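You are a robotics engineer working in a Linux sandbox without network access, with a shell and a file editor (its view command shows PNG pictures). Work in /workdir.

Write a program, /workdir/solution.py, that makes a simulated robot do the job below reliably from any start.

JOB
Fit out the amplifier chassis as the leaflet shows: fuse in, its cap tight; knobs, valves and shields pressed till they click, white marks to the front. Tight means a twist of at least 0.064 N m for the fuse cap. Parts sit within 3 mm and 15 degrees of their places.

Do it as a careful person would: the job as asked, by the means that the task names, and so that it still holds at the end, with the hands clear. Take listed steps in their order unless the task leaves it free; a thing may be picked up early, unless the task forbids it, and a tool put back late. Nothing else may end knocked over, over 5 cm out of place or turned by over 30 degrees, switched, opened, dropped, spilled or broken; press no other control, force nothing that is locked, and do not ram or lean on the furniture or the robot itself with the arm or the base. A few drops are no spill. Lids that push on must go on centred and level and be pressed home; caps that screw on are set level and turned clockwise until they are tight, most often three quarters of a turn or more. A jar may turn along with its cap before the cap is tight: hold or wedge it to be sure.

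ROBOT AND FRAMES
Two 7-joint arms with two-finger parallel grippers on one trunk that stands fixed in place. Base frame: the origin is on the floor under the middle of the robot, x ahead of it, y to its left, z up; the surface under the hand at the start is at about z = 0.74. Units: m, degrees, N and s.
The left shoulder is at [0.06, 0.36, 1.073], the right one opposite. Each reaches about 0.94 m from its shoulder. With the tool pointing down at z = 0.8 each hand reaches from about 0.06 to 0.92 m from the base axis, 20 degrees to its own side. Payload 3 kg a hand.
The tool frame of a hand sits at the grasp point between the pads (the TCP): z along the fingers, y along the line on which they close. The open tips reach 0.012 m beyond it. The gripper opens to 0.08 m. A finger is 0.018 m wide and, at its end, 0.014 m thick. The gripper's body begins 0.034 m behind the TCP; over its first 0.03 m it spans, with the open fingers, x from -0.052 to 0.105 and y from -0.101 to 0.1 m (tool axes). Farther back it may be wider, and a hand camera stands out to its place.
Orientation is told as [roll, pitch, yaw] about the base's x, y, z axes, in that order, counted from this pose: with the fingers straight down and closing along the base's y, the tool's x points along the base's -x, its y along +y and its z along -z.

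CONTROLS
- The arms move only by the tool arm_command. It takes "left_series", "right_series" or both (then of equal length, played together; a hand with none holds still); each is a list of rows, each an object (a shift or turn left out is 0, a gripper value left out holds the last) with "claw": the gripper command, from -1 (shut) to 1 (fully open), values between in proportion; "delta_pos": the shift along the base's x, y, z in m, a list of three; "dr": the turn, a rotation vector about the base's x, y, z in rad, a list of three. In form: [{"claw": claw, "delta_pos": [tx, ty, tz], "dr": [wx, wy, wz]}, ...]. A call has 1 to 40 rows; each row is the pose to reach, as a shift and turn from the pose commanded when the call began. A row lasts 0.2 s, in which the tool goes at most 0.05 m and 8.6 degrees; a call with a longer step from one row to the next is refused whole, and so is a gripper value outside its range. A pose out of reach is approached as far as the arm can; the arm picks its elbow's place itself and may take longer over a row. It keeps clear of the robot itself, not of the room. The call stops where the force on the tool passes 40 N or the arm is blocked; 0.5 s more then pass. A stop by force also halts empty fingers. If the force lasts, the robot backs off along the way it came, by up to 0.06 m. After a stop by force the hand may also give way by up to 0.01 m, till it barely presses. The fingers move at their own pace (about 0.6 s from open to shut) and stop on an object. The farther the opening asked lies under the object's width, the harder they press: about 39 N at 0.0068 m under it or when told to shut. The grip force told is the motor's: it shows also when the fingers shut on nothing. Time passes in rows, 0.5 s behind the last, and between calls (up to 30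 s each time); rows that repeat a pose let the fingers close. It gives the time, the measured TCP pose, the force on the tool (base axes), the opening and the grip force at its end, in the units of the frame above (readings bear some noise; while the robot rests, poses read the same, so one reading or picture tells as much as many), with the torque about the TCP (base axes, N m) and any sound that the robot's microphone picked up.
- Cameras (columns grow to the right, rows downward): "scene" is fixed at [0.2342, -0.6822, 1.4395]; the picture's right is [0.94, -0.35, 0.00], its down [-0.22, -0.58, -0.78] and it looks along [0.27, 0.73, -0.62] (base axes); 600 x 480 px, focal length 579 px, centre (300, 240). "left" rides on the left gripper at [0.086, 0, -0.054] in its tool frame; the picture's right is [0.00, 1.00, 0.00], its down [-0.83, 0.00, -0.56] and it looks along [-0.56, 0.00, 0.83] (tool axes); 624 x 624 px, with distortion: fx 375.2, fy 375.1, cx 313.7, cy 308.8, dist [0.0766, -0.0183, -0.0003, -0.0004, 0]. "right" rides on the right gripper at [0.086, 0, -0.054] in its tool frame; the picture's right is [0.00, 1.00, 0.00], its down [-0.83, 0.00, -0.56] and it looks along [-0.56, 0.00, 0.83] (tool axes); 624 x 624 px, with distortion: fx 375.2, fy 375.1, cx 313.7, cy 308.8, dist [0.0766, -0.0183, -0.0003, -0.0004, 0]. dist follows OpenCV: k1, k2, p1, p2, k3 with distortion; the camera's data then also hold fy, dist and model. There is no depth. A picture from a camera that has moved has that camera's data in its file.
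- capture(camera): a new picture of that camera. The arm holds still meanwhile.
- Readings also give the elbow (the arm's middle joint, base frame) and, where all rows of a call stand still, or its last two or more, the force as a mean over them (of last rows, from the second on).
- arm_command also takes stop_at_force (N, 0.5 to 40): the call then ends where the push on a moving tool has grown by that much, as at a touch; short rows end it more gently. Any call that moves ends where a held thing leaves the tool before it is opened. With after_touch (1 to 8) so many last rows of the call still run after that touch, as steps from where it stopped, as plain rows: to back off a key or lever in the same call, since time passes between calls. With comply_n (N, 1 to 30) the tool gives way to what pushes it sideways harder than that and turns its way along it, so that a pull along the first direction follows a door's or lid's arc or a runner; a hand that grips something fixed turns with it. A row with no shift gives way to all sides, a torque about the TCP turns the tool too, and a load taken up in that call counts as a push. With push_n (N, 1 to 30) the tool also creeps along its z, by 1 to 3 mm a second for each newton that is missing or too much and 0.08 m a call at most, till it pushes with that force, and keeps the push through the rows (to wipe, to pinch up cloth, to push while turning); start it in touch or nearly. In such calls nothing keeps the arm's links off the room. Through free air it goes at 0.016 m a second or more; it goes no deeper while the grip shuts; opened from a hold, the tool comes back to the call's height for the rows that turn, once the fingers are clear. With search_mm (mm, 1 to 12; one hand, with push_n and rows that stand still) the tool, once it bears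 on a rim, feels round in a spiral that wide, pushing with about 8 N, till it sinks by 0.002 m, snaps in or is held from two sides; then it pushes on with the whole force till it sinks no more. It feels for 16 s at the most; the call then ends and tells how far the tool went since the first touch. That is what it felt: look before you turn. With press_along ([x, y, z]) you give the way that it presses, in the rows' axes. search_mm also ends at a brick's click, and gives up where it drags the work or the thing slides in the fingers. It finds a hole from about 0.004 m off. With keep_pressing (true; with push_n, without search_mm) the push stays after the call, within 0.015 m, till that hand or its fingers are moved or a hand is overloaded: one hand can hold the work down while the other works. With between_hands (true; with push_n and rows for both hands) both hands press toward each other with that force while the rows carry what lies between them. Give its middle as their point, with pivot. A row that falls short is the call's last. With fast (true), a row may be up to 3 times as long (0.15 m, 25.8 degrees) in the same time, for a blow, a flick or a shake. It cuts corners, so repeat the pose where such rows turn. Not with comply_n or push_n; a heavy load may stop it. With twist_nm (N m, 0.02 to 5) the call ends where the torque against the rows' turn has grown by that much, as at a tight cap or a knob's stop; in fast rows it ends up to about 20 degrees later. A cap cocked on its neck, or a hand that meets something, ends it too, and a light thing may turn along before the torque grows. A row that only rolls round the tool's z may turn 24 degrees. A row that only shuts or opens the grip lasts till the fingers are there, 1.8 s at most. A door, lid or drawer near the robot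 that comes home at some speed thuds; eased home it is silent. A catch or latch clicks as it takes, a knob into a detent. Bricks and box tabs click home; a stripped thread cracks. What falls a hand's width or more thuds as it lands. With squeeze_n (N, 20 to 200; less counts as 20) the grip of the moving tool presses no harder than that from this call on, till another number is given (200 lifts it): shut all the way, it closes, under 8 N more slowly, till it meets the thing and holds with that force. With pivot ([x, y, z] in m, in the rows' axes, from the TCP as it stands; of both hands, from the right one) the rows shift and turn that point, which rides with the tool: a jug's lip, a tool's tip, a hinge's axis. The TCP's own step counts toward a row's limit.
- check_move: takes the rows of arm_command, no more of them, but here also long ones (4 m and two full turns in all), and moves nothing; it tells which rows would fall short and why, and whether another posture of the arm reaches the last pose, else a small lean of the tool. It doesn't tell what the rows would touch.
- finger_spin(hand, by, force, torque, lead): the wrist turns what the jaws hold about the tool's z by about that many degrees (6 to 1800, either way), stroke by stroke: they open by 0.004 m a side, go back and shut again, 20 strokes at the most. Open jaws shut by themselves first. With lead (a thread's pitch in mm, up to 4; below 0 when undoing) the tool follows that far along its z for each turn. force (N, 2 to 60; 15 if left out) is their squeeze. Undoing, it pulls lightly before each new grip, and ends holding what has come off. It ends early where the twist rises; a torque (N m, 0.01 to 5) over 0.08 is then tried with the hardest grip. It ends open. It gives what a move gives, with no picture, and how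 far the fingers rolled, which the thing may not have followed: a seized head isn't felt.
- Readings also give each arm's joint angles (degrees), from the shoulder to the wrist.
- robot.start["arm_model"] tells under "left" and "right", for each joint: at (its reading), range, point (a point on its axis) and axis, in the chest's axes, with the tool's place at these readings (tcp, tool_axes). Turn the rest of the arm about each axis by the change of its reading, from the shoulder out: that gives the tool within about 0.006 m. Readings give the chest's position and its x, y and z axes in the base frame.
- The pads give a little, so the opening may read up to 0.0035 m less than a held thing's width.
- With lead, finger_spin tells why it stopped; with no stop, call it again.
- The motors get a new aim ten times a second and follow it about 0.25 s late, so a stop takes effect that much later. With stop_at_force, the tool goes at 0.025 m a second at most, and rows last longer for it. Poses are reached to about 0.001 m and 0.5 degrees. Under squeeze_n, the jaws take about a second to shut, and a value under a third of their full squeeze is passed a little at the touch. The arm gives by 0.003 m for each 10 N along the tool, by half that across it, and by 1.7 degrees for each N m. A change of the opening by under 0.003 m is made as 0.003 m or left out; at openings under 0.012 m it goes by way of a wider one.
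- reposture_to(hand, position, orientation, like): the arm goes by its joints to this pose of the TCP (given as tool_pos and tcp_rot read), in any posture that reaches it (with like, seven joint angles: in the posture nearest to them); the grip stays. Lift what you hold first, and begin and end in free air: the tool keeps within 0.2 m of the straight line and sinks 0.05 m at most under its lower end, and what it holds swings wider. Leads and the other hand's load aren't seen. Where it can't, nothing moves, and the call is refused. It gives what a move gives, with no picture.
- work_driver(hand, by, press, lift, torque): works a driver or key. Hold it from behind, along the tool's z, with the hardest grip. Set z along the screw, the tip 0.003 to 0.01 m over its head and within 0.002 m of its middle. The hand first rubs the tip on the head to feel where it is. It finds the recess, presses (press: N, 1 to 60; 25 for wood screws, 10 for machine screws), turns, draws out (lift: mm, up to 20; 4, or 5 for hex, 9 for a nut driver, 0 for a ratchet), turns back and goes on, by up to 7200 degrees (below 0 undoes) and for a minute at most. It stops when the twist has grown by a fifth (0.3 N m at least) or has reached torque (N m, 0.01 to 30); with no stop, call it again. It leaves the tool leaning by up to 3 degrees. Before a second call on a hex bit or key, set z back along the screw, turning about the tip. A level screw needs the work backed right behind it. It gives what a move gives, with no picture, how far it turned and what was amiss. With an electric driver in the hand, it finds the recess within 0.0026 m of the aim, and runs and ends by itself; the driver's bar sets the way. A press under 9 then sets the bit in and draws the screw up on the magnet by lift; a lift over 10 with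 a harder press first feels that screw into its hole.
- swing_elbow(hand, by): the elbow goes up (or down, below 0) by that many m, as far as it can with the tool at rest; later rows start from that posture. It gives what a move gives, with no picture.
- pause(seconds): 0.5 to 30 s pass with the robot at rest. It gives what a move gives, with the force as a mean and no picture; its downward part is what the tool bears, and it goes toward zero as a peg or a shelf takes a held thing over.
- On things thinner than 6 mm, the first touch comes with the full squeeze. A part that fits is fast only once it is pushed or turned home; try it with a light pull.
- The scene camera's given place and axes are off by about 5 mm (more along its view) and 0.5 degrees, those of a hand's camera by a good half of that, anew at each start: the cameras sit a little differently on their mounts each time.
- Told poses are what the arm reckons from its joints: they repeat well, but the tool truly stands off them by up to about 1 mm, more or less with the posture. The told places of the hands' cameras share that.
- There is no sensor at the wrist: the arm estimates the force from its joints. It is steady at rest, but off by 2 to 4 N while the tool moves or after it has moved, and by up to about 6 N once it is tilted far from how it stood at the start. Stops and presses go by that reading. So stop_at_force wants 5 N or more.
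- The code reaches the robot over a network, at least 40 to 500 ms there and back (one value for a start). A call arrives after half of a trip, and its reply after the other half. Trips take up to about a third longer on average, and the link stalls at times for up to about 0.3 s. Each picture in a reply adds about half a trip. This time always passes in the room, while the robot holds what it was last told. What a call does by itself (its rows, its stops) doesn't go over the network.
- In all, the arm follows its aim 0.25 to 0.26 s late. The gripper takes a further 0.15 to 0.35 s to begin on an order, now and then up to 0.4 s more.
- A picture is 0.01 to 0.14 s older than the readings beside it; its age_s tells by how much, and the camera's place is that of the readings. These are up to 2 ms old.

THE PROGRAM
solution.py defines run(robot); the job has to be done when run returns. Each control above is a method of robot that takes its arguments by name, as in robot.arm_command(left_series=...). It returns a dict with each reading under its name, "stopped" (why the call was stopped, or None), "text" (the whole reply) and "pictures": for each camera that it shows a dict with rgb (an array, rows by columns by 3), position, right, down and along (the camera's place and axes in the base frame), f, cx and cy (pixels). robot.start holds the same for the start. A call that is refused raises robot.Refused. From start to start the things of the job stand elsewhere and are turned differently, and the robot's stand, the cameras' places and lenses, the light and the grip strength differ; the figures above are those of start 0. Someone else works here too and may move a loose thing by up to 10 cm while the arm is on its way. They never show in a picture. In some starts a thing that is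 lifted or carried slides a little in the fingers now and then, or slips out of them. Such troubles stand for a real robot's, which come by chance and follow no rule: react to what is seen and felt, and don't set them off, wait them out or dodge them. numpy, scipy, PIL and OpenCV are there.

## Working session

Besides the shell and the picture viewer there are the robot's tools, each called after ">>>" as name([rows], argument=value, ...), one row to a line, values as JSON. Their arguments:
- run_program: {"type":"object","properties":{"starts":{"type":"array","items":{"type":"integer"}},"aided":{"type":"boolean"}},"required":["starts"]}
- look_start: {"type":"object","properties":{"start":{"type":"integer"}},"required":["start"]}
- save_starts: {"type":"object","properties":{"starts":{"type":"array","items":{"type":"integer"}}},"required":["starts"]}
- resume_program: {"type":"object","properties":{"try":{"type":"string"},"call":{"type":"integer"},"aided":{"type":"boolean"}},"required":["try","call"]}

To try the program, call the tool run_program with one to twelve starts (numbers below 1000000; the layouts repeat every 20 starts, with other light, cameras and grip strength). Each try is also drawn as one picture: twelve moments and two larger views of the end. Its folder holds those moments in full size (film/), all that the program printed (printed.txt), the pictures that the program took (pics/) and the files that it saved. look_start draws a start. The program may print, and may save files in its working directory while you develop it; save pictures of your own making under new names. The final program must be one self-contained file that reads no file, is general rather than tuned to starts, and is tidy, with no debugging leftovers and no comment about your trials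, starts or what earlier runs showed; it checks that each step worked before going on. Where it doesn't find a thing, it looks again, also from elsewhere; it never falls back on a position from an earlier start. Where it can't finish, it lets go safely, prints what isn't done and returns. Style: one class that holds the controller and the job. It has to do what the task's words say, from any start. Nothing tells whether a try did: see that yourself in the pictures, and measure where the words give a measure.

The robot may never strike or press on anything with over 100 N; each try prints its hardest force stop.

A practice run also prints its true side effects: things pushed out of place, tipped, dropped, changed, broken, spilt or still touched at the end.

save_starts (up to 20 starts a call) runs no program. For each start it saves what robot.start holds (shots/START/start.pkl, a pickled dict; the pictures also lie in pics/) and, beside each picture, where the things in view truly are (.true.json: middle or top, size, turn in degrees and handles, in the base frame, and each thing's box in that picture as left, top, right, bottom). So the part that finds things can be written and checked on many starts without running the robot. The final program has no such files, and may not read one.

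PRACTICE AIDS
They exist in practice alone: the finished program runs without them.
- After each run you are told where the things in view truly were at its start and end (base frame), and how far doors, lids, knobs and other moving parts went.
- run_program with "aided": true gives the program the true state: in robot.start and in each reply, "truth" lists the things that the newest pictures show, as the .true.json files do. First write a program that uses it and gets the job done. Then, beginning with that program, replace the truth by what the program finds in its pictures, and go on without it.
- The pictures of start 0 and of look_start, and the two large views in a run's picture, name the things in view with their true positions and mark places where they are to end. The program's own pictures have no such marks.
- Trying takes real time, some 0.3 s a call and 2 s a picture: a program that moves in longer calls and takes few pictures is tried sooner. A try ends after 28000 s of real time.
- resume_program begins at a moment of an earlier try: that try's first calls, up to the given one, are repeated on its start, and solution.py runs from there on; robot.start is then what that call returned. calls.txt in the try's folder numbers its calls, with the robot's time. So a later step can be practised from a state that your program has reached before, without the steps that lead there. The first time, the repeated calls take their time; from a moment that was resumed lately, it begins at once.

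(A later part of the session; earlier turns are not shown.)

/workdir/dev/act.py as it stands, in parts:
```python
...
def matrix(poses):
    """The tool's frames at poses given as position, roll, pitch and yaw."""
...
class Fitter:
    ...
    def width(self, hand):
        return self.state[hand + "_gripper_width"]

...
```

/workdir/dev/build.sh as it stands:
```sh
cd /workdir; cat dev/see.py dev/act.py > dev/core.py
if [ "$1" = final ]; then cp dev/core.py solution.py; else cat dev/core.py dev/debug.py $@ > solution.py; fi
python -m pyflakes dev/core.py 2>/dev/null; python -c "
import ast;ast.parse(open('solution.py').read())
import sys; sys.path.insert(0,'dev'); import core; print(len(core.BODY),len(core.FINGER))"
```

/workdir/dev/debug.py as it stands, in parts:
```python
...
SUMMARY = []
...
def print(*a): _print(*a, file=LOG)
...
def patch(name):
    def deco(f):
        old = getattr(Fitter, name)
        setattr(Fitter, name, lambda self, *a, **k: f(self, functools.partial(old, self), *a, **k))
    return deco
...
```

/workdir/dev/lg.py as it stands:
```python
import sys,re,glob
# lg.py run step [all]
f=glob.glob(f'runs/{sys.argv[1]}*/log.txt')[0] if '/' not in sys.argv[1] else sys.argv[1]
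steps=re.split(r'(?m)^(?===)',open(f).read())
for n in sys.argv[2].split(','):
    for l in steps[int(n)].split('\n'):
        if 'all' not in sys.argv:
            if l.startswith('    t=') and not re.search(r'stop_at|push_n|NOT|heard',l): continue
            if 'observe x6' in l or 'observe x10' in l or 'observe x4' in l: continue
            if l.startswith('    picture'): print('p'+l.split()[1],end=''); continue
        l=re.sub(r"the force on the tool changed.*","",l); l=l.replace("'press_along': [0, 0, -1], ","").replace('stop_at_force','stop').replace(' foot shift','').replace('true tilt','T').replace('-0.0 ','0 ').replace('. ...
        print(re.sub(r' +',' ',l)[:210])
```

```bash
cd /workdir && python dev/lg.py 028_start182 15 all | head -60 | cut -c1-200
```

```text
== power valve (0.048, 0.003)
 plan 0.5s power valve rel [ 15.4 -228. 800. ] tilt 0 mark -162 | err [-0.2 0.6 -0. ] T 0 mark -160 right cost 1.1 standing final True [704.8 -308.4 837.5 | 0 0 60.0] -> [737.7 -77.5 891 | 0 0 41.4]
 t=826.9 r n9 [704.8 -308.4 937.5 | 0 0 60.0] err [-0.7 -0.8 -0.9 | -0.3 -0.2 0.1] F [1.4, -1.6, -1.1] Tz -0.23 w 0.0432 0.0429 
 picture 92 offset [-0.38 0.5 0.53]
 observe x1 q 0.88 power valve rel [ 16.3 -228.5 800. ] tilt 0 mark -165 | err [ 0.7 0.1 -0. ] T 0 mark -160
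 t=828.7 r n2 [705.7 -308.9 872.5 | 0 0 60.0] err [-1.1 -0.6 -0.8 | -0.3 -0.2 -0.1] F [1.9, 0.9, 0.3] Tz -0.1 w 0.0432 
 picture 93 offset [-0.29 0.04 -0.09]
 observe x1 q 0.84 power valve rel [ 15.7 -227.8 800. ] tilt 0 mark -161 | err [ 0.1 0.7 -0. ] T 0 mark -160
 observe x2 q 0.84 power valve rel [ 15.3 -228.4 800. ] tilt 0 mark -161 | err [-0.4 0.2 -0. ] T 0 mark -160
 t=831.6 r n5 [704.9 -308.9 837.6 | 0 0 60.0] err [-0.3 -0.6 -0.5 | -0.3 -0.2 -0.1] F [1.5, -1.5, 0.1] Tz 0.07 w 0.0432 {'stop': 10} 
 t=833.5 r n1 [704.9 -308.9 837.6 | 0 0 60.0] err [-0.4 -0.6 -0.4 | -0.3 -0.2 -0.1] F [1.5, -1.5, 0.1] Tz 0.07 w 0.0288 0 
 picture 94 offset [-0.47 -0.05 0.14]
 took lens -0.02 lean -0.2 power valve rel [ 15.5 -228. 800.2] tilt 0.5 mark -160 | err [-0.1 0.5 -0.8] T 0 mark -160
 t=835.7 r n12 [737 -78.4 914.5 | 0 -0.2 39.4] err [-33 -231.5 56.8 | -0.3 0 20.5] F [1.2, -0.6, -0.2] Tz -0.2 w 0 ['stopped in row 4 (right hand): the held thing left the tool; the commanded pose is 
 entered False foot 884.8
 t=837.1 r n1 [704 -309.9 971.3 | -0.3 -0.2 59.9] err [0.1 0 0.3 | 0 0 0.1] F [0.7, 0.3, -0.5] Tz -0.22 w 0.037 0.0369 
 t=838.5 r n3 [704.1 -309.9 1011.6 | -0.3 -0.2 60.0] err [0.1 -0.2 -0.2 | 0 0 0.0] F [2.2, -0.6, -1.6] Tz -0.38 w 0.037 
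 t=842.3 r n11 [400 -500 1100 | 0 0 0.0] err [1 0.2 0 | -0.1 0.1 0.0] F [3.4, -0.9, -0.4] Tz -0.25 w 0.037 
 t=845.7 l n9 [599.2 250.3 975 | 0 15 -0.1] err [-1.7 1.4 -0.4 | 0.3 0 0.1] F [0.0, 0.3, -0.1] Tz -0.03 w 0.0796 0.08 
 picture 95 offset [-0.09 -0.81 -0.51]
 t=848 l n5 [599 100.3 975 | 0 15 -0.1] err [-2.4 0.4 -0.6 | 0.4 0 0.1] F [0.2, -0.1, -1.4] Tz -0.1 w 0.0796 0.08 
 picture 96 offset [-0.1 -0.33 -0.32]
 t=850.2 l n5 [598.8 -49.7 975 | 0 15 -0.1] err [-2 0.9 -0.3 | 0.4 0 0.1] F [0.9, -1.3, 0.8] Tz 0.02 w 0.0796 0.08 
 picture 97 offset [-0.06 -0.82 -0.48]
 t=855.5 l n16 [400 500 1100 | 0 0 0.0] err [-1.1 0.6 -0.2 | 0.3 0.1 0.0] F [0.6, -1.0, 0.8] Tz 0.1 w 0.0796 
 t=858.5 r n7 [598.3 -409.7 975 | 0 15 -0.1] err [0.1 -0.5 0.1 | 0 0.1 0.1] F [3.4, 0.4, -2.3] Tz -0.23 w 0.08 0.08 
 picture 98 offset [-0.62 0.19 0.07]
 t=860.7 r n5 [598.5 -259.7 975 | 0 15 -0.1] err [-0.1 0.2 0.3 | 0 0.1 0.1] F [2.6, 0.4, -1.7] Tz -0.18 w 0.08 0.08 
 picture 99 offset [-0.65 -0.1 0.24]
 t=863.1 r n5 [598.7 -109.7 975 | 0 15 -0.1] err [-0.5 -0.1 0.2 | -0.1 0.2 0.2] F [3.7, -0.1, -1.4] Tz -0.18 w 0.08 0.08 
 picture 100 offset [-0.56 0.08 0.03]
 observe x6 q 0.82 power valve rel [ 84.8 -225.9 766. ] tilt 95.8 mark 2 | err [ 1.2 -0.4 0. ] T 96 mark -180
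 stock 3s: 1 loose
 plan 2.5s power valve rel [ 84.8 -225.9 766. ] tilt 95.8 mark 2 | err [ 1.2 -0.4 0. ] T 96 mark -180 right cost 3.1 lying final False [811.5 -305.4 762.2 | 0 -10 1.6] -> [705.9 -384.5 766.1 | 0 -15.8
 t=870.6 r n8 [811.5 -305.4 862.2 | 0 -10 1.6] err [-0.3 -0.5 0.2 | 0 0.1 0.0] F [0.6, -2.2, -1.5] Tz -0.17 w 0.043 0.0429 
 picture 101 offset [-0.71 0.23 0.01]
 observe x1 q 0.84 power valve rel [ 84.8 -225.1 765.3] tilt 96.6 mark 1 | err [ 1.2 0.3 -0.7] T 96 mark -180
 t=872.7 r n2 [811.5 -304.6 796.5 | 0 -10 1.6] err [-0.5 -0.2 -0.2 | 0 0.1 0.0] F [2.1, -0.5, 0.5] Tz -0.13 w 0.043 
 picture 102 offset [-0.61 0.33 0. ]
 observe x1 q 0.67 power valve rel [ 85.5 -224.8 765.2] tilt 96.3 mark 1 | err [ 1.9 0.7 -0.8] T 96 mark -180
 observe x2 q 0.78 power valve rel [ 84.3 -225.1 765.4] tilt 95.8 mark 1 | err [ 0.7 0.4 -0.6] T 96 mark -180
 t=875.8 r n5 [811.6 -305.3 761.6 | 0 -10 1.0] err [-0.5 -0.6 0.2 | 0 0.1 0.1] F [2.9, -1.5, -1.3] Tz -0.14 w 0.043 {'stop': 10} 
 t=877.8 r n1 [811.6 -305.3 761.6 | 0 -10 1.0] err [-0.5 -0.7 0.2 | 0 0.1 0.1] F [3.1, -1.6, -1.4] Tz -0.14 w 0.0286 0 
 picture 103 offset [-0.52 -0.08 0.25]
 took lens 0.00 lean -105.8 power valve rel [ 85.1 -226.2 766.1] tilt 96.1 mark 1 | err [ 1.5 -0.7 0.1] T 96 mark 179
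 t=880.7 r n7 [705.9 -384.5 786.1 | 0 -15.8 -20.0] err [-0.3 -0.5 0.6 | -0.2 0.1 0.1] F [2.3, -0.4, -1.3] Tz -0.24 w 0.0286 
 picture 104 offset [-0.43 0.07 0.07]
 track q 0.44 [ 0. 0. -0.] lean -105.8->-105.8 spin -0.4 power valve rel [ -18.3 -292.1 787.1] tilt 90.3 mark -20 | err [ 1.1 -1.5 0.1] T 90 mark 159
 t=882.4 r n1 [705.9 -384.5 778.1 | 0 -15.8 -20.0] err [-0.4 0 0.1 | -0.2 0.1 0.1] F [2.2, -3.5, -1.2] Tz -0.2 w 0.0286 
 t=885.1 r n8 [705.9 -384.5 764.1 | 0 -15.8 -20.0] err [-0.4 -0.4 0.7 | -0.2 0.2 0.1] F [1.3, -1.2, -0.4] Tz -0.25 w 0.0286 {'stop': 5} ["stopped in row 8 (right hand): 
 t=886.8 r n1 [705.5 -384.9 764.8 | -0.2 -15.6 -19.9] err [0 0 0 | 0 0 0.0] F [1.3, -1.2, -0.5] Tz -0.25 w 0.0366 0.0369 
 t=888.2 r n3 [705.5 -384.9 804.8 | -0.2 -15.6 -19.9] err [0 -0.4 0.3 | 0 0 0.0] F [1.8, -1.2, -0.9] Tz -0.43 w 0.0366 
 plan 1.3s power valve rel [ -18.4 -292. 765.2] tilt 90.2 mark -20 | err [-0. -3.4 1.2] T 91 mark 158 right cost 10 standing final False [706.2 -385.2 767.4 | 0 35 -20.0] -> [527.2 -79.6 836 | 0 -55.2
 t=890.8 r n1 [705.5 -384.9 843.6 | -0.2 -15.6 -19.9] err [0.8 1.1 -0.8 | 0 0 0.0] F [0.3, -2.5, -0.6] Tz -0.21 w 0.0366 
 t=893.4 r n8 [706.2 -385.2 867.4 | 0 35 -20.0] err [0.8 0.4 -0.6 | 0.1 -0.1 0.2] F [3.2, 0.5, 0.0] Tz -0.02 w 0.0426 0.0429 
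 picture 105 offset [-0.52 0.52 0.14]
 observe x1 q 0.81 power valve rel [ -18.7 -288.4 763.6] tilt 89.9 mark -21 | err [-0.4 0.2 -0.4] T 91 mark 158
 t=895.3 r n2 [705.8 -381.6 800.7 | 0 35 -20.0] err [1 0.9 0.4 | 0.1 -0.1 0.2] F [4.1, 0.5, -0.5] Tz -0.03 w 0.0426 
 picture 106 offset [-1.32 -0.12 -0.85]
 observe x1 q 0.80 power valve rel [ -18.7 -288.6 763.2] tilt 92 mark -21 | err [-0.4 -0. -0.8] T 91 mark 158
```

```bash
cd /workdir && cat > dev/drops.py <<'E'

# ---- practice only: let parts fall while they are carried
import zlib
DROP = dict(step=-1, chosen=None, done=set())
@patch("fit")
def _(self, old, name, place):
    if DROP["chosen"] is None:
        DROP["rng"] = np.random.default_rng(zlib.crc32(self.robot.start["pictures"]["left"]["rgb"].tobytes()))
        r = DROP["rng"]; DROP["chosen"] = {int(r.integers(0, 4)), int(r.integers(4, 6)), int(r.integers(6, 9)), int(r.integers(9, 12)), int(r.integers(12, 15))}
    DROP["step"] += 1
    old(name, place)
    return True
@patch("send")
def _(self, old, hand, poses, opening=None, **o):
    if self.held and self.opening[hand] == 0 and DROP["step"] in DROP["chosen"] - DROP["done"] and len(poses) > 3 and not o and opening is None:
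        DROP["done"].add(DROP["step"]); k = int(DROP["rng"].integers(2, len(poses)))
        old(hand, poses[:k]); at = self.aim[hand].copy()
        old(hand, [at], self.width(hand) + 0.012); old(hand, [at], 0.0)
        rel = (np.linalg.inv(self.chassis) @ matrix(at) @ self.grip)[:3, 3] * 1000
        SUMMARY.append(f"DROP{DROP['step']} {np.round(rel)}"); print("   DROP", rel)
        return False
    return old(hand, poses, opening, **o)
E
sh dev/build.sh dev/drops.py
```

```text
1125 168
```

>>> run_program(starts=[225,232,235,230,233,238], aided=true)

```text
start 225: the program ran to its end; ended at 901 s after 523 calls; force stops 1, the hardest at 40 N; side effects: none; picture: runs/032_start225/film.png
truly, at the start (base frame, m): long fuse middle [0.365, -0.285, 0.765], turned -90.0 degrees; black pointer knob middle [0.35, 0.11, 0.757], turned -90.0 degrees; black pointer knob middle [0.35, -0.06, 0.757], turned -55.0 degrees; black pointer knob middle [0.332, 0.067, 0.757], turned 128.0 degrees; red pointer knob middle [0.35, -0.004, 0.757], turned -80.0 degrees; small valve middle [0.36, 0.245, 0.779], turned -90.0 degrees; valve shield middle [0.36, 0.32, 0.779], turned -90.0 degrees; small valve middle [0.42, 0.245, 0.779], turned -120.0 degrees; valve shield middle [0.42, 0.32, 0.779], turned -90.0 degrees; small valve middle [0.48, 0.245, 0.779], turned -75.0 degrees; valve shield middle [0.48, 0.32, 0.779], turned -90.0 degrees; power valve middle [0.505, -0.208, 0.8], turned -70.0 degrees; power valve middle [0.435, -0.208, 0.8], turned -90.0 degrees; rectifier valve middle [0.365, -0.208, 0.792], turned -125.0 degrees; fuse cap middle [0.33, -0.136, 0.761], turned 65.0 degrees; amplifier chassis middle [0.49, 0.02, 0.806], turned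 -90.0 degrees
truly, at the end (base frame, m): black pointer knob middle [0.435, 0.13, 0.813], turned -90.0 degrees; black pointer knob middle [0.435, 0.02, 0.813], turned -89.0 degrees; black pointer knob middle [0.435, 0.075, 0.813], turned -90.0 degrees; red pointer knob middle [0.435, -0.035, 0.813], turned -90.0 degrees; small valve middle [0.484, 0.13, 0.83], turned -89.0 degrees; valve shield middle [0.484, 0.02, 0.832], turned -90.0 degrees; small valve middle [0.484, 0.02, 0.83], turned -82.0 degrees; valve shield middle [0.484, 0.13, 0.832], turned -55.0 degrees; small valve middle [0.484, 0.075, 0.83], turned -90.0 degrees; valve shield middle [0.484, 0.075, 0.832], turned -120.0 degrees; power valve middle [0.538, 0.078, 0.853], turned -90.0 degrees; power valve middle [0.538, 0.023, 0.853], turned -88.0 degrees; rectifier valve middle [0.538, -0.032, 0.845], turned -88.0 degrees; fuse cap middle [0.484, -0.055, 0.825], turned 72.0 degrees; amplifier chassis middle [0.49, 0.02, 0.806], turned -90.0 degrees; brown parts board middle [0.45, 0.02, 0.752], turned -90.0 degrees
t=38 stock 15+0; DROP0 [-77.  96. 832.]; t=108 black knob (-0.055, 0.11) ok after 2 plans; t=139 stock 14+1; t=180 black knob (-0.055, 0.055) ok after 2 plans; t=284 ['heard: thud']; DROP5 [-160. -157.  848.]; t=305 stock 10+5; t=458 fuse cap (-0.006, -0.075) ok after 2 plans; DROP6 [-130.  226.  836.]; t=521 small valve (-0.006, 0.0) ok after 2 plans; t=563 stock 7+8; t=649 ['heard: thud']; DROP10 [-58. 260. 872.]; t=686 shield (-0.006, 0.055) ok after 2 plans; t=703 stock 4+11; DROP13 [ -54. -229.  826.]; t=843 power valve (0.048, 0.058) ok after 2 plans; t=864 stock 1+14
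bl! bl bl bl re fu fu! fu .21 .07 0.04 .15 .33 sm! sms sm sm sh sh! sh sh re po! U po po | fitted 15 sim 901s real 943s

start 232: the program ran to its end; ended at 2357 s after 1151 calls; force stops 0; side effects: none; picture: runs/032_start232/film.png
truly, at the start (base frame, m): black pointer knob middle [0.466, 0.15, 0.757], turned 145.0 degrees; black pointer knob middle [0.45, -0.01, 0.757], turned -55.0 degrees; black pointer knob middle [0.469, 0.091, 0.757], turned -10.0 degrees; red pointer knob middle [0.45, 0.046, 0.757], turned -80.0 degrees; small valve middle [0.46, 0.295, 0.779], turned -90.0 degrees; valve shield middle [0.46, 0.37, 0.779], turned -90.0 degrees; small valve middle [0.52, 0.295, 0.779], turned -120.0 degrees; valve shield middle [0.52, 0.37, 0.779], turned -90.0 degrees; small valve middle [0.58, 0.295, 0.779], turned -75.0 degrees; valve shield middle [0.58, 0.37, 0.779], turned -90.0 degrees; power valve middle [0.605, -0.158, 0.8], turned -70.0 degrees; power valve middle [0.535, -0.158, 0.8], turned -90.0 degrees; rectifier valve middle [0.465, -0.158, 0.792], turned -125.0 degrees; fuse cap middle [0.595, -0.263, 0.761], turned -155.0 degrees; amplifier chassis middle [0.59, 0.07, 0.806], turned -90.0 degrees; leaflet middle [0.844, 0.032, 0.873], turned -94.0 degrees
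truly, at the end (base frame, m): black pointer knob middle [0.487, 0.147, 0.757], turned -113.0 degrees; black pointer knob middle [0.536, 0.18, 0.813], turned -90.0 degrees; black pointer knob middle [0.536, 0.125, 0.813], turned -89.0 degrees; red pointer knob middle [0.536, 0.015, 0.813], turned -90.0 degrees; small valve middle [0.585, 0.18, 0.83], turned -89.0 degrees; valve shield middle [0.585, 0.07, 0.833], turned -128.0 degrees; small valve middle [0.585, 0.07, 0.83], turned -90.0 degrees; valve shield middle [0.585, 0.125, 0.832], turned 135.0 degrees; small valve middle [0.585, 0.125, 0.83], turned -90.0 degrees; valve shield middle [0.585, 0.18, 0.832], turned -61.0 degrees; power valve middle [0.639, 0.073, 0.853], turned -90.0 degrees; power valve middle [0.639, 0.128, 0.853], turned -91.0 degrees; rectifier valve middle [0.639, 0.018, 0.845], turned -91.0 degrees; fuse cap middle [0.585, -0.005, 0.825], turned -168.0 degrees; amplifier chassis middle [0.591, 0.07, 0.806], turned -90.0 degrees; brown parts board middle [0.551, 0.07, 0.752], turned -90.0 degrees
t=36 stock 15+0; DROP1 [-68.  60. 832.]; t=151 black knob (-0.055, 0.055) ok after 2 plans; t=167 stock 13+2; t=203 stock 13+2; t=250 stock 12+2; t=281 stock 12+2; t=281 black knob (-0.055, 0.0) FAILED after 3 plans; DROP5 [  -0. -203.  869.]; t=386 stock 11+4; t=463 slid fuse cap [-1.9  0.   7.4] lean -0 spin 0; t=541 lay_aside; t=578 stock 11+4; t=631 slid fuse cap [-2.3 -0.  -4.5] lean 14 spin -0; t=782 fuse cap (-0.006, -0.075) ok after 9 plans; DROP6 [-110.  188.  836.]; t=826 small valve (-0.006, 0.0) ok after 2 plans; t=870 stock 8+7; DROP9 [ -7.  -0. 872.]; t=1007 lay_aside; t=1058 slid shield [ 2.4  0.  -1.6] lean -2 spin 0; t=1084 slid shield [ 2.   0.  -0.2] lean -3 spin 0; t=1109 lay_aside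; t=1208 lay_aside; t=1211 slid shield [ 1.8 -0.  -0.1] lean -2 spin 0; t=1262 slid shield [ 2.4  0.  -1.4] lean -2 spin 0; t=1287 slid shield [ 1.9  0.  -0.1] lean -2 spin -0; t=1310 lay_aside; t=1356 slid shield [ 1.9  0.  -1.5] lean -2 spin 0; t=1382 slid shield [ 1.8  0.  -0.1] lean -2 spin 0; t=1406 lay_aside; t=1409 slid shield [ 4.1  0.  -0.4] lean -4 spin 0; t=1452 slid shield [ 3.  -0.  -1.4] lean -3 spin -0; t=1501 lay_aside; t=1504 slid shield [ 2.5  0.  -0.2] lean -2 spin -0; t=1572 slid shield [ 1.8  0.  -0. ] lean -2 spin -0; t=1594 lay_aside; t=1597 slid shield [ 2.4  0.  -0.1] lean -2 spin 0; t=1641 slid shield [ 1.9  0.  -0.1] lean -4 spin -0; t=1690 lay_aside; t=1793 lay_aside; t=1844 slid shield [ 2.1 -0.  -1.3] lean -2 spin 0; t=1894 lay_aside; t=1938 slid shield [ 3.3 -0.  -1.5] lean -3 spin 0; t=1986 lay_aside; t=1989 slid shield [ 2.2  0.  -0.2] lean -2 spin 0; t=2080 lay_aside; t=2088 shield (-0.006, 0.0) FAILED after 14 plans; DROP13 [-78.  23. 877.]; t=2225 power valve (0.048, 0.058) ok after 2 plans; t=2241 stock 3+12; t=2321 slid power valve [ 2.3 -0.   2.4] lean -2 spin 1; t=2355 power valve (0.048, 0.003) ok after 6 plans
bl bl! bls res fu fu! fu! fu! fu! U fu .01 .20 .22 .28 sm! sm sm sm sh! sh! sh! sh! sh! sh! sh! sh! sh! sh! sh! sh! sh! sh! sh! sh! sh! sh! sh! sh! sh! sh! sh! sh! sh! sh! sh! sh! sh! sh! sh! sh! sh! sh! sh! sh! sh! sh shs re po! po U U po | fitted 13 sim 2357s real 3444s

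start 235: the program ran to its end; ended at 1158 s after 710 calls; force stops 1, the hardest at 42 N; side effects: none; picture: runs/032_start235/film.png
truly, at the start (base frame, m): long fuse middle [0.565, -0.335, 0.765], turned -90.0 degrees; black pointer knob middle [0.55, 0.06, 0.757], turned -90.0 degrees; black pointer knob middle [0.55, -0.11, 0.757], turned -55.0 degrees; black pointer knob middle [0.553, -0.01, 0.757], turned 143.0 degrees; red pointer knob middle [0.564, -0.066, 0.757], turned 114.0 degrees; small valve middle [0.56, 0.195, 0.779], turned -90.0 degrees; valve shield middle [0.56, 0.27, 0.779], turned -90.0 degrees; small valve middle [0.62, 0.195, 0.779], turned -120.0 degrees; valve shield middle [0.62, 0.27, 0.779], turned -90.0 degrees; small valve middle [0.68, 0.195, 0.779], turned -75.0 degrees; valve shield middle [0.68, 0.27, 0.779], turned -90.0 degrees; power valve middle [0.705, -0.258, 0.8], turned -70.0 degrees; power valve middle [0.635, -0.258, 0.8], turned -90.0 degrees; rectifier valve middle [0.565, -0.258, 0.792], turned -125.0 degrees; fuse cap middle [0.681, -0.379, 0.761], turned 7.0 degrees; amplifier chassis middle [0.69, -0.03, 0.806], turned -90.0 degrees
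truly, at the end (base frame, m): black pointer knob middle [0.636, 0.079, 0.813], turned -90.0 degrees; black pointer knob middle [0.636, 0.024, 0.813], turned -90.0 degrees; black pointer knob middle [0.598, -0.014, 0.757], turned -76.0 degrees; red pointer knob middle [0.635, -0.086, 0.813], turned -90.0 degrees; valve shield middle [0.685, 0.024, 0.832], turned -60.0 degrees; valve shield middle [0.685, 0.079, 0.832], turned -55.0 degrees; power valve middle [0.739, 0.027, 0.853], turned -83.0 degrees; power valve middle [0.738, -0.028, 0.853], turned -92.0 degrees; rectifier valve middle [0.738, -0.083, 0.845], turned -88.0 degrees; fuse cap middle [0.684, -0.106, 0.825], turned -99.0 degrees; amplifier chassis middle [0.69, -0.031, 0.806], turned -90.0 degrees; brown parts board middle [0.65, -0.03, 0.752], turned -90.0 degrees
t=35 stock 15+0; DROP2 [-80.   6. 832.]; t=152 stock 13+2; t=183 stock 13+2; t=216 stock 12+2; t=248 stock 12+2; t=248 black knob (-0.055, 0.0) FAILED after 3 plans; t=326 ['heard: thud']; DROP5 [  -7. -193.  865.]; t=349 stock 11+4; t=370 slid power valve [0.5 0.  0.7] lean 0 spin 7; t=524 fuse cap (-0.006, -0.075) ok after 4 plans; t=567 ['heard: thud']; DROP7 [-57. 191. 840.]; t=593 small valve (-0.006, 0.055) ok after 2 plans; t=610 stock 8+7; t=733 ['heard: thud']; DROP11 [ -8. 263. 872.]; t=752 stock 5+10; t=791 shield (-0.006, 0.11) ok after 2 plans; DROP13 [ 49.  58. 877.]; t=857 lay_aside; t=884 stock 3+12; t=950 slid power valve [-0.2 -0.   0.2] lean -0 spin 34; t=988 lay_aside; t=1015 stock 3+12; t=1033 slid power valve [ 1.  -0.   5.2] lean 0 spin -0; t=1055 power valve (0.048, 0.058) ok after 11 plans; t=1090 slid power valve [-0.3 -0.   0.3] lean -0 spin 12; t=1150 power valve (0.048, 0.003) ok after 4 plans
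bl bl bl! res fu fu! fu .25 .27 .35 sm sm! sm sm U sh shs sh! sh re po! po! po! po! U U po! po! po! pos U pos | fitted 14 sim 1158s real 1184s

start 230: the program ran to its end; ended at 933 s after 561 calls; force stops 0; side effects: none; picture: runs/032_start230/film.png
truly, at the start (base frame, m): black pointer knob middle [0.45, 0.11, 0.757], turned -90.0 degrees; black pointer knob middle [0.45, -0.06, 0.757], turned -55.0 degrees; black pointer knob middle [0.45, 0.053, 0.757], turned -120.0 degrees; red pointer knob middle [0.45, -0.004, 0.757], turned -80.0 degrees; small valve middle [0.46, 0.245, 0.779], turned -90.0 degrees; valve shield middle [0.46, 0.32, 0.779], turned -90.0 degrees; small valve middle [0.52, 0.245, 0.779], turned -120.0 degrees; valve shield middle [0.52, 0.32, 0.779], turned -90.0 degrees; small valve middle [0.58, 0.245, 0.779], turned -75.0 degrees; valve shield middle [0.58, 0.32, 0.779], turned -90.0 degrees; power valve middle [0.605, -0.208, 0.8], turned -70.0 degrees; power valve middle [0.535, -0.208, 0.8], turned -90.0 degrees; rectifier valve middle [0.465, -0.208, 0.792], turned -125.0 degrees; fuse cap middle [0.575, -0.347, 0.75], turned -7.0 degrees; amplifier chassis middle [0.59, 0.02, 0.806], turned -90.0 degrees; brown parts board middle [0.55, 0.02, 0.752], turned -90.0 degrees
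truly, at the end (base frame, m): black pointer knob middle [0.535, 0.02, 0.813], turned -90.0 degrees; black pointer knob middle [0.535, 0.13, 0.813], turned -90.0 degrees; black pointer knob middle [0.535, 0.075, 0.813], turned -90.0 degrees; red pointer knob middle [0.535, -0.035, 0.813], turned -91.0 degrees; small valve middle [0.559, 0.028, 0.812], turned -1.0 degrees; valve shield middle [0.584, 0.02, 0.832], turned -90.0 degrees; small valve middle [0.584, 0.02, 0.83], turned -87.0 degrees; valve shield middle [0.584, 0.075, 0.832], turned -119.0 degrees; small valve middle [0.584, 0.075, 0.83], turned -90.0 degrees; valve shield middle [0.584, 0.13, 0.832], turned -90.0 degrees; rectifier valve middle [0.482, -0.121, 0.764], turned 175.0 degrees; fuse cap middle [0.464, 0.045, 0.759], turned -125.0 degrees; amplifier chassis middle [0.59, 0.02, 0.806], turned -90.0 degrees; brown parts board middle [0.55, 0.02, 0.752], turned -90.0 degrees
t=37 stock 15+0; t=89 not seated black knob; t=99 slid black knob [0. 0. 0.] lean 0 spin -13; t=115 black knob (-0.055, 0.11) ok after 2 plans; DROP3 [-55. -54. 832.]; t=195 stock 12+3; t=232 red knob (-0.055, -0.055) ok after 2 plans; t=278 ['heard: thud']; DROP5 [-161.    1.  870.]; t=303 stock 10+5; t=303 fuse cap (-0.006, -0.075) FAILED after 2 plans; DROP6 [-27.  38. 836.]; t=361 small valve (-0.006, 0.0) ok after 2 plans; t=404 stock 8+7; t=404 small valve (-0.006, 0.11) FAILED after 1 plans; t=498 ['heard: thud']; DROP11 [ -8. 264. 836.]; t=517 stock 6+9; t=552 shield (-0.006, 0.11) ok after 2 plans; t=567 ['heard: thud']; DROP12 [ -96. -197.  878.]; t=589 stock 5+10; t=613 take failed rectifier; t=631 stock 5+10; t=654 take failed rectifier; t=672 stock 5+10; t=707 stock 5+10; t=738 stock 5+10; t=769 stock 5+10; t=802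 stock 5+10; t=832 stock 4+10; t=865 stock 4+10; t=865 rectifier (0.048, -0.052) FAILED after 8 plans
bls bl bl bl re! res fu sm! U sm sm sh shs sh! sh re! po po | fitted 12 sim 933s real 943s

start 233: the program ran to its end; ended at 850 s after 504 calls; force stops 0; side effects: none; picture: runs/032_start233/film.png
truly, at the start (base frame, m): long fuse middle [0.515, -0.185, 0.765], turned -90.0 degrees; black pointer knob middle [0.5, 0.21, 0.757], turned -90.0 degrees; black pointer knob middle [0.5, 0.04, 0.757], turned -55.0 degrees; black pointer knob middle [0.5, 0.153, 0.757], turned -120.0 degrees; red pointer knob middle [0.5, 0.096, 0.757], turned -80.0 degrees; small valve middle [0.51, 0.345, 0.779], turned -90.0 degrees; valve shield middle [0.51, 0.42, 0.779], turned -90.0 degrees; small valve middle [0.57, 0.345, 0.779], turned -120.0 degrees; valve shield middle [0.57, 0.42, 0.779], turned -90.0 degrees; small valve middle [0.63, 0.345, 0.779], turned -75.0 degrees; valve shield middle [0.63, 0.42, 0.779], turned -90.0 degrees; power valve middle [0.655, -0.108, 0.8], turned -70.0 degrees; power valve middle [0.585, -0.108, 0.8], turned -90.0 degrees; rectifier valve middle [0.515, -0.108, 0.792], turned -125.0 degrees; fuse cap middle [0.478, -0.002, 0.761], turned 157.0 degrees; amplifier chassis middle [0.64, 0.12, 0.806], turned -90.0 degrees
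truly, at the end (base frame, m): long fuse middle [0.634, 0.045, 0.817], turned -121.0 degrees; black pointer knob middle [0.585, 0.12, 0.813], turned -90.0 degrees; black pointer knob middle [0.585, 0.23, 0.813], turned -90.0 degrees; black pointer knob middle [0.585, 0.175, 0.813], turned -89.0 degrees; red pointer knob middle [0.585, 0.065, 0.813], turned -90.0 degrees; small valve middle [0.634, 0.12, 0.83], turned -91.0 degrees; valve shield middle [0.634, 0.23, 0.832], turned -120.0 degrees; small valve middle [0.634, 0.175, 0.83], turned -90.0 degrees; valve shield middle [0.634, 0.12, 0.832], turned -87.0 degrees; small valve middle [0.634, 0.23, 0.83], turned -90.0 degrees; valve shield middle [0.634, 0.175, 0.832], turned -121.0 degrees; power valve middle [0.688, 0.123, 0.853], turned -86.0 degrees; power valve middle [0.688, 0.178, 0.853], turned -90.0 degrees; rectifier valve middle [0.688, 0.068, 0.845], turned -88.0 degrees; fuse cap middle [0.518, -0.061, 0.759], turned -176.0 degrees; amplifier chassis middle [0.64, 0.12, 0.806], turned -90.0 degrees
t=38 stock 15+0; DROP2 [-141.   89.  832.]; t=150 stock 13+2; t=184 black knob (-0.055, 0.0) ok after 2 plans; DROP5 [-85. -99. 848.]; t=284 stock 10+5; t=322 stock 10+5; t=358 stock 10+5; t=394 stock 9+5; t=426 stock 9+5; t=426 fuse cap (-0.006, -0.075) FAILED after 4 plans; DROP8 [ -8. 148. 839.]; t=524 stock 8+7; t=558 small valve (-0.006, 0.11) ok after 2 plans; DROP9 [-130.  300.  831.]; t=615 shield (-0.006, 0.0) ok after 2 plans; t=671 stock 5+10; DROP12 [ 47. -52. 878.]; t=749 stock 4+11; t=770 slid rectifier [ 0.7  0.  -3.2] lean 0 spin 0; t=772 slid rectifier [ 0.7  0.  -0.8] lean -0 spin 5; t=790 rectifier (0.048, -0.052) ok after 2 plans; t=830 slid power valve [ 0.4 -0.  -0. ] lean 0 spin 6
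bl bl bl! bl res fu fu! sm sm sm! sm sh! shs shs shs re! re po po | fitted 14 sim 850s real 836s

start 238: the program ran to its end; ended at 835 s after 480 calls; force stops 0; side effects: none; picture: runs/032_start238/film.png
truly, at the start (base frame, m): long fuse middle [0.465, -0.285, 0.765], turned -90.0 degrees; black pointer knob middle [0.468, 0.104, 0.757], turned 159.0 degrees; black pointer knob middle [0.469, -0.065, 0.757], turned -44.0 degrees; black pointer knob middle [0.468, 0.054, 0.757], turned 166.0 degrees; red pointer knob middle [0.45, -0.004, 0.757], turned -80.0 degrees; small valve middle [0.46, 0.245, 0.779], turned -90.0 degrees; valve shield middle [0.46, 0.32, 0.779], turned -90.0 degrees; small valve middle [0.52, 0.245, 0.779], turned -120.0 degrees; valve shield middle [0.52, 0.32, 0.779], turned -90.0 degrees; small valve middle [0.58, 0.245, 0.779], turned -75.0 degrees; valve shield middle [0.58, 0.32, 0.779], turned -90.0 degrees; power valve middle [0.605, -0.208, 0.8], turned -70.0 degrees; power valve middle [0.535, -0.208, 0.8], turned -90.0 degrees; rectifier valve middle [0.465, -0.208, 0.792], turned -125.0 degrees; fuse cap middle [0.622, -0.299, 0.761], turned 92.0 degrees; amplifier chassis middle [0.59, 0.02, 0.806], turned -90.0 degrees
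truly, at the end (base frame, m): black pointer knob middle [0.535, 0.075, 0.813], turned -96.0 degrees; black pointer knob middle [0.535, 0.13, 0.813], turned -94.0 degrees; black pointer knob middle [0.535, 0.02, 0.813], turned -89.0 degrees; red pointer knob middle [0.535, -0.035, 0.813], turned -87.0 degrees; small valve middle [0.556, 0.134, 0.811], turned -179.0 degrees; valve shield middle [0.584, 0.02, 0.832], turned -90.0 degrees; small valve middle [0.584, 0.02, 0.83], turned -91.0 degrees; valve shield middle [0.594, 0.112, 0.822], turned -133.0 degrees; small valve middle [0.584, 0.075, 0.83], turned -90.0 degrees; valve shield middle [0.584, 0.075, 0.832], turned -120.0 degrees; power valve middle [0.638, 0.023, 0.853], turned -90.0 degrees; power valve middle [0.638, 0.078, 0.853], turned -90.0 degrees; fuse cap middle [0.584, -0.055, 0.825], turned 111.0 degrees; amplifier chassis middle [0.59, 0.02, 0.806], turned -90.0 degrees; brown parts board middle [0.55, 0.02, 0.752], turned -90.0 degrees
t=40 stock 15+0; DROP0 [-122.   33.  832.]; t=137 black knob (-0.055, 0.11) ok after 2 plans; t=195 stock 13+2; t=314 ['heard: thud']; DROP5 [  33. -319.  878.]; t=338 stock 10+5; t=487 fuse cap (-0.006, -0.075) ok after 2 plans; DROP6 [-48.  75. 836.]; t=530 small valve (-0.006, 0.0) ok after 2 plans; t=574 stock 7+8; t=588 small valve (-0.006, 0.11) FAILED after 1 plans; DROP10 [-17.  97. 872.]; t=675 shield (-0.006, 0.055) ok after 2 plans; t=694 stock 5+10; t=694 shield (-0.006, 0.11) FAILED after 1 plans; t=711 ['heard: thud']; DROP12 [-125. -227.  878.]; t=735 stock 5+10; t=769 rectifier (0.048, -0.052) ok after 2 plans; t=782 slid power valve [ 0.4  0.  -0. ] lean 0 spin 9
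bl! bls bls bls re fu fu! fu .13 .06 .13 .09 .33 sm! sm sm U sh sh! sh re! re po po | fitted 13 sim 835s real 846s
```

```bash
cd /workdir && python dev/lg.py 032_start232 3 | head -24 | cut -c1-190; python dev/lg.py 032_start235 3 | tail -22 | cut -c1-190; python dev/lg.py 032_start233 6 | tail -22 | cut -c1-190
```

```text
== black knob (-0.055, 0.0)
p24p25p26p27p28p29 stock 4s: 13 loose
 plan 3.9s black knob rel [-104.1 76. 757.5] tilt 0 mark 15 | err [ 0.8 -0.7 0.5] T 180 mark 157 left cost 3.2 standing final True [486.8 146.3 769.8 | 0 0 -170.0] -> [535.9 70.3 825.8 | 0 0
p30 observe x1 q 0.44 black knob rel [-106.2 76.5 757.5] tilt 0 mark -126 | err [-1.2 -0.1 0.5] T 180 mark 157
p31 observe x1 q -0.71 black knob rel [-106.5 76.2 757.5] tilt 0 mark -160 | err [-1.5 -0.5 0.5] T 180 mark 157
p32p33p34p35p36p37 stock 5s: 13 loose
 plan 5.0s black knob rel [-104.7 76. 757.5] tilt 0 mark 154 | err [ 0.3 -0.7 0.5] T 180 mark 157 left cost 4.6 standing final True [486.3 146.3 770.5 | 0 -10 -10.0] -> [535.9 70.3 826.5 | 0
p38 observe x1 q 0.50 black knob rel [-101.8 76.6 757.5] tilt 0 mark 19 | err [ 3.2 -0.1 0.5] T 180 mark 157
p39 observe x1 q 0.29 black knob rel [-101.8 75.9 757.5] tilt 0 mark 66 | err [ 3.1 -0.7 0.5] T 180 mark 157
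 observe x2 q 0.40 black knob rel [-101.8 76.6 757.5] tilt 0 mark -54 | err [ 3.2 -0. 0.5] T 180 mark 157
 plan 2.5s black knob rel [-101.8 76.6 757.5] tilt 0 mark -54 | err [ 3.2 -0. 0.5] T 180 mark 157 right cost 4.5 standing final True [489.2 147 769.8 | 0 0 180.0] -> [535.9 70.3 825.8 | 0 0 
p40 observe x1 q 0.26 black knob rel [-106.6 75.4 757.5] tilt 0 mark 126 | err [-1.6 -1.3 0.5] T 180 mark 157
p41 observe x1 q -0.62 black knob rel [-106.9 75.6 757.5] tilt 0 mark 129 | err [-1.9 -1.1 0.5] T 180 mark 157
p42p43p44p45p46p47 stock 4s: 12 loose
p48p49p50p51p52p53p54p55 observe x8 q 0.95 red knob rel [-140.1 -24.6 757.5] tilt 0 mark -169 | err [ 0.8 -0.2 0.5] T 0 mark -170
 observe x8 q 0.75 shield rel [-69.8 300. 779.5] tilt 0 mark -1 | err [1.4 0.3 0.5] T 0 mark -180
 observe x8 q 0.60 shield rel [-129.7 300. 779.5] tilt 0 mark 0 | err [1.5 0.4 0.5] T 0 mark -180
 observe x8 q 0.80 shield rel [ -9.6 300. 779.5] tilt 0 mark -3 | err [1.6 0.3 0.5] T 0 mark -180
 observe x8 q 0.71 power valve rel [ -55.8 -229.2 800. ] tilt 0 mark 180 | err [-0.1 -0.9 -0. ] T 0 mark -180
 observe x8 q 1.35 fuse cap rel [ 4.3 -334.3 760.8] tilt 0 mark 1 | err [-0.1 -1. -0.2] T 0 mark 115
 observe x8 q 0.85 power valve rel [ 13.8 -229.1 800. ] tilt 0 mark -160 | err [-0.5 -0.9 -0. ] T 0 mark -160
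 observe x8 q 0.97 small valve rel [ -9.6 225. 778.8] tilt 0 mark -166 | err [ 1.5 0.2 -0.2] T 0 mark -165
 observe x8 q 0.87 small valve rel [-69.7 225.3 778.7] tilt 0 mark 150 | err [ 1.4 0.6 -0.3] T 0 mark 150
 observe x8 q 0.58 rectifier rel [-125.5 -229.1 792. ] tilt 0 mark 147 | err [ 0.2 -0.7 0. ] T 0 mark 145
p23p24p25p26p27p28 stock 4s: 13 loose
 plan 3.7s black knob rel [-97.7 4.7 757.5] tilt 0 mark 177 | err [-0.6 -2. 0.5] T 180 mark -141 left cost 4 standing final True [591.4 -26 771 | 0 -5 0.0] -> [634.1 -30.7 827 | 0 -5 3.0]
p29 observe x1 q 0.47 black knob rel [-95.9 6.1 757.5] tilt 0 mark 51 | err [ 1.2 -0.6 0.5] T 180 mark -141
p30 observe x1 q 0.03 black knob rel [-95.9 6.4 757.5] tilt 0 mark 3 | err [ 1.2 -0.3 0.5] T 180 mark -141
p31p32p33p34p35p36 stock 3s: 13 loose
 plan 3.1s black knob rel [-96.4 8.3 757.5] tilt 0 mark 35 | err [0.7 1.5 0.5] T 180 mark -141 left cost 3.4 standing final True [592.7 -22.5 769.8 | 0 0 -180.0] -> [634.1 -30.7 825.8 | 0 0 
p37 observe x1 q 0.13 black knob rel [-100.1 6. 757.5] tilt 0 mark -126 | err [-3. -0.7 0.5] T 180 mark -141
p38p39p40p41p42p43 stock 4s: 12 loose
p44p45p46p47p48p49p50p51 observe x8 q 1.05 red knob rel [-125.4 -35.4 757.5] tilt 0 mark 23 | err [-0.2 -0.1 0.5] T 0 mark 24
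 observe x8 q 0.73 shield rel [-69.5 299.9 779.5] tilt 0 mark -2 | err [-0.6 -0.8 0.5] T 0 mark -180
 observe x8 q 0.58 shield rel [-129.6 299.9 779.5] tilt 0 mark 2 | err [-0.7 -0.9 0.5] T 0 mark -180
 observe x8 q 0.90 power valve rel [ 15.4 -227.3 800. ] tilt 0 mark -161 | err [-0.3 0.1 0. ] T 0 mark -160
 observe x8 q 0.79 power valve rel [ -53.9 -226.9 800. ] tilt 0 mark -180 | err [ 0.3 0.4 -0. ] T 0 mark -180
 observe x8 q 0.80 shield rel [ -9.5 300. 779.5] tilt 0 mark -1 | err [-0.6 -0.6 0.5] T 0 mark -180
 observe x8 q 1.31 fuse cap rel [ -8.4 -348.1 760.8] tilt 0 mark 0 | err [-0.1 0.3 -0.2] T 0 mark -83
 observe x8 q 0.70 rectifier rel [-124.3 -226.7 792. ] tilt 0 mark 147 | err [-0. 0.6 0. ] T 0 mark 145
 observe x8 q 0.97 small valve rel [ -9.5 224.9 778.8] tilt 0 mark -166 | err [-0.6 -0.8 -0.2] T 0 mark -165
 observe x8 q 0.81 small valve rel [-69.5 224.8 778.7] tilt 0 mark 149 | err [-0.6 -0.9 -0.3] T 0 mark 150
 observe x8 q 0.72 small valve rel [-129.9 224.6 778.7] tilt 0 mark 177 | err [-0.9 -1.2 -0.3] T 0 mark -180
 observe x8 q 0.59 fuse rel [-124.5 -304. 764.9] tilt 0 mark 0 | err [-0.2 0.3 -0.1] T 0 mark -180
 stock 6s: 12 loose

p55 observe x1 q 1.23 fuse cap rel [-150.4 -98.3 759.4] tilt 87.8 mark -1 | err [ 1.6 -0.2 0.4] T 90 mark -1
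p56 observe x1 q -0.79 fuse cap rel [-150.9 -96.9 759.5] tilt 90.1 mark 180 | err [-26.9 74.3 0.5] T 89 mark 88
p57p58p59p60p61p62 stock 5s: 10 loose
 plan 8.2s fuse cap rel [-121.9 -182.3 759.8] tilt 89.2 mark -86 | err [-0.1 -2.3 0.8] T 88 mark 94 right cost 2.4 lying final False [518.1 -66.5 771.7 | 0 5 94.3] -> [476.5 119.5 771.4 | 0 
p63 observe x1 q 1.16 fuse cap rel [-120.7 -180.7 759.5] tilt 90.1 mark -85 | err [ 1.1 -0.7 0.5] T 88 mark 94
p64 observe x1 q 0.00 fuse cap rel [-120.7 -180.7 759.5] tilt 90 mark -85 | err [ 1.1 -0.7 0.5] T 88 mark 94
p65p66p67p68p69p70 stock 5s: 10 loose
 plan 7.8s fuse cap rel [-121.9 -182.5 759.6] tilt 89.6 mark -87 | err [-0.2 -2.4 0.6] T 88 mark 94 right cost 2.5 lying final False [518 -66.7 771.7 | 0 5 93.4] -> [476.6 119.5 771.6 | 0 4.
p71 observe x1 q 1.21 fuse cap rel [-120.9 -180. 759.5] tilt 89.6 mark 92 | err [0.8 0. 0.5] T 88 mark 94
p72 observe x1 q 0.00 fuse cap rel [-120.9 -180. 759.5] tilt 90 mark 92 | err [0.8 0. 0.5] T 88 mark 94
p73p74p75p76p77p78 stock 4s: 9 loose
p79p80p81p82p83p84p85p86 observe x8 q 0.71 shield rel [-69.5 300.7 779.5] tilt 0 mark -1 | err [ 1.4 -0.4 0.5] T 0 mark -180
 observe x8 q 0.82 shield rel [ -9.7 300.8 779.5] tilt 0 mark -2 | err [ 1.2 -0.4 0.5] T 0 mark -180
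 observe x8 q 0.53 shield rel [-129.6 300.6 779.5] tilt 0 mark -1 | err [ 1.3 -0.4 0.5] T 0 mark -180
 observe x8 q 0.55 power valve rel [ -54.5 -228.7 800. ] tilt 0 mark -178 | err [ 0.2 -1.8 -0. ] T 0 mark -180
 observe x8 q 0.69 power valve rel [ 14.9 -228.7 800. ] tilt 0 mark -160 | err [-0.4 -2. 0. ] T 0 mark -160
 observe x8 q 0.85 small valve rel [ -9.5 225.7 778.8] tilt 0 mark -163 | err [ 1.2 -0.5 -0.2] T 0 mark -165
 observe x8 q 0.75 small valve rel [-69.6 225.6 778.8] tilt 0 mark 152 | err [ 1.2 -0.5 -0.2] T 0 mark 150
 observe x8 q 0.50 rectifier rel [-124.5 -228.4 792. ] tilt 0 mark 148 | err [ 0.2 -1.4 -0. ] T 0 mark 145
 observe x8 q 0.69 small valve rel [-129.5 225.6 778.8] tilt 0 mark -177 | err [ 1.3 -0.3 -0.2] T 0 mark -180
 stock 5s: 9 loose
```

```bash
cd /workdir && python dev/lg.py 032_start230 13 | sed -n '9,36p' | cut -c1-190; python dev/lg.py 032_start238 9,12 | cut -c1-190
```

```text
 DROP [ -96.05 -197.4 878.01]
 entered False foot 878.6
p105p106p107p108p109p110 stock 5s: 5 loose
 plan 8.1s rectifier rel [-110.9 -140.2 764.9] tilt 90.9 mark 89 | err [-1.7 0. 0.9] T 93 mark 86 left cost 3.8 lying final False [479.9 -153.7 769.8 | 0 0 -90.8] -> [461.6 -69.7 768.9 | 0 0
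p111 observe x1 q 0.58 rectifier rel [-107.4 -141.2 764.5] tilt 90.1 mark 88 | err [ 1.8 -1. 0.5] T 93 mark 86
p112 observe x1 q 0.42 rectifier rel [-107.7 -140.7 764.7] tilt 90.8 mark 88 | err [ 1.5 -0.5 0.7] T 93 mark 86
 observe x2 q 0.49 rectifier rel [-107.6 -141.1 764.4] tilt 90.9 mark 87 | err [ 1.6 -0.9 0.4] T 93 mark 86
 t=609.2 l n5 [482.2 -153.9 771 | 0 0 -92.5] err [0.5 0.6 -1.1 | 0 0.3 0.0] F [0.2, 0.9, 0.2] Tz -0.08 w 0.0396 {'stop': 10} 
p113p114p115p116p117p118 stock 6s: 5 loose
 plan 6.5s rectifier rel [-110.7 -140. 765. ] tilt 90.7 mark 90 | err [-1.5 0.2 1. ] T 93 mark 86 left cost 3.8 lying final False [480.3 -153.5 769.8 | 0 0 -90.3] -> [461.6 -74.7 768.9 | 0 0
p119 observe x1 q 0.60 rectifier rel [-107.6 -140.8 765.1] tilt 90 mark 88 | err [ 1.6 -0.6 1.1] T 93 mark 86
p120 observe x1 q 0.45 rectifier rel [-108. -140.7 764.7] tilt 90.9 mark 88 | err [ 1.2 -0.5 0.7] T 93 mark 86
 observe x2 q 0.52 rectifier rel [-107.8 -141. 764.4] tilt 91 mark 88 | err [ 1.4 -0.8 0.4] T 93 mark 86
 t=650.5 l n5 [482.1 -153.9 770.6 | 0 0 -92.4] err [-0.2 0.4 -1.1 | 0 0.4 0.4] F [0.8, 0.3, 1.1] Tz 0.09 w 0.0396 {'stop': 10} 
p121p122p123p124p125p126 stock 5s: 5 loose
 unreachable left [680 86.8 824.2 | 0 0 -210.0] [639.3 -33 879.2 | 0 0 4.4]
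 unreachable left [680 86.8 824.2 | 0 0 -210.0] [680 86.8 824.2 | 0 0 -210.0]
 plan 7.3s rectifier rel [ 88.5 67.8 790.5] tilt 0 mark -34 | err [198. 207.8 26.5] T 93 mark 85 right cost 8.3 standing final True [680 86.8 824.2 | 0 0 150.0] -> [639.3 -33 879.2 | 0 0 4.4
p127 observe x1 q -0.43 rectifier rel [100.8 65.1 790.5] tilt 0 mark 65 | err [210.2 205.1 26.5] T 93 mark 85
p128p129p130p131p132p133 stock 5s: 5 loose
 plan 4.5s rectifier rel [ 88.8 68.4 790.5] tilt 0 mark -39 | err [198.3 208.4 26.5] T 93 mark 85 left cost 8.2 standing final True [680.3 87.4 820 | 0 0 0.0] -> [639.3 -33 875 | 0 0 -140.7]
p134 observe x1 q 0.89 rectifier rel [ 49.5 59.9 790.5] tilt 0 mark -100 | err [159. 200. 26.5] T 93 mark 85
p135p136p137p138p139p140 stock 7s: 5 loose
 plan 5.1s rectifier rel [ 88.7 68.6 790.5] tilt 0 mark -42 | err [198.2 208.6 26.5] T 93 mark 85 left cost 8.2 standing final True [680.2 87.6 820 | 0 0 0.0] -> [639.3 -33 875 | 0 0 -138.5]
p141 observe x1 q 0.89 rectifier rel [ 49.3 60.2 790.5] tilt 0 mark -78 | err [158.7 200.3 26.5] T 93 mark 85
p142p143p144p145p146p147 stock 7s: 5 loose
 plan 6.2s rectifier rel [ 69.5 57. 834.3] tilt 72.3 mark -10 | err [178.9 197. 70.3] T 93 mark 85 left cost 7.6 standing final False [688.6 71.2 843.3 | 0 20 -9.9] -> [428.9 0.3 820 | 0 -52
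p148 observe x1 q 0.01 rectifier rel [ 49.3 58.8 835.5] tilt 40.4 mark 90 | err [158.8 198.9 71.5] T 93 mark 85
== small valve (-0.006, 0.11)
p74p75p76p77p78p79 stock 7s: 7 loose
 unwound True right [156.0, -32.7, -112.4, 111.4, -21.8, 68.4, 53.6] [-22.8, -33.5, 0.5, 146.6, 0.1, 67.0, -22.4] [400 -499.5 1099.9 | -0.2 0.2 0.0]
 plan 6.5s small valve rel [-26.7 112.8 811.3] tilt 89.8 mark 91 | err [ 2.3 -1.2 -0.7] T 90 mark -89 None

== shield (-0.006, 0.11)
p91p92p93p94p95p96 stock 4s: 5 loose
 plan 0.8s shield rel [ 94.9 74.4 813.9] tilt 93.2 mark 112 | err [ 92.1 -18.9 -8.1] T 105 mark 137 None
```

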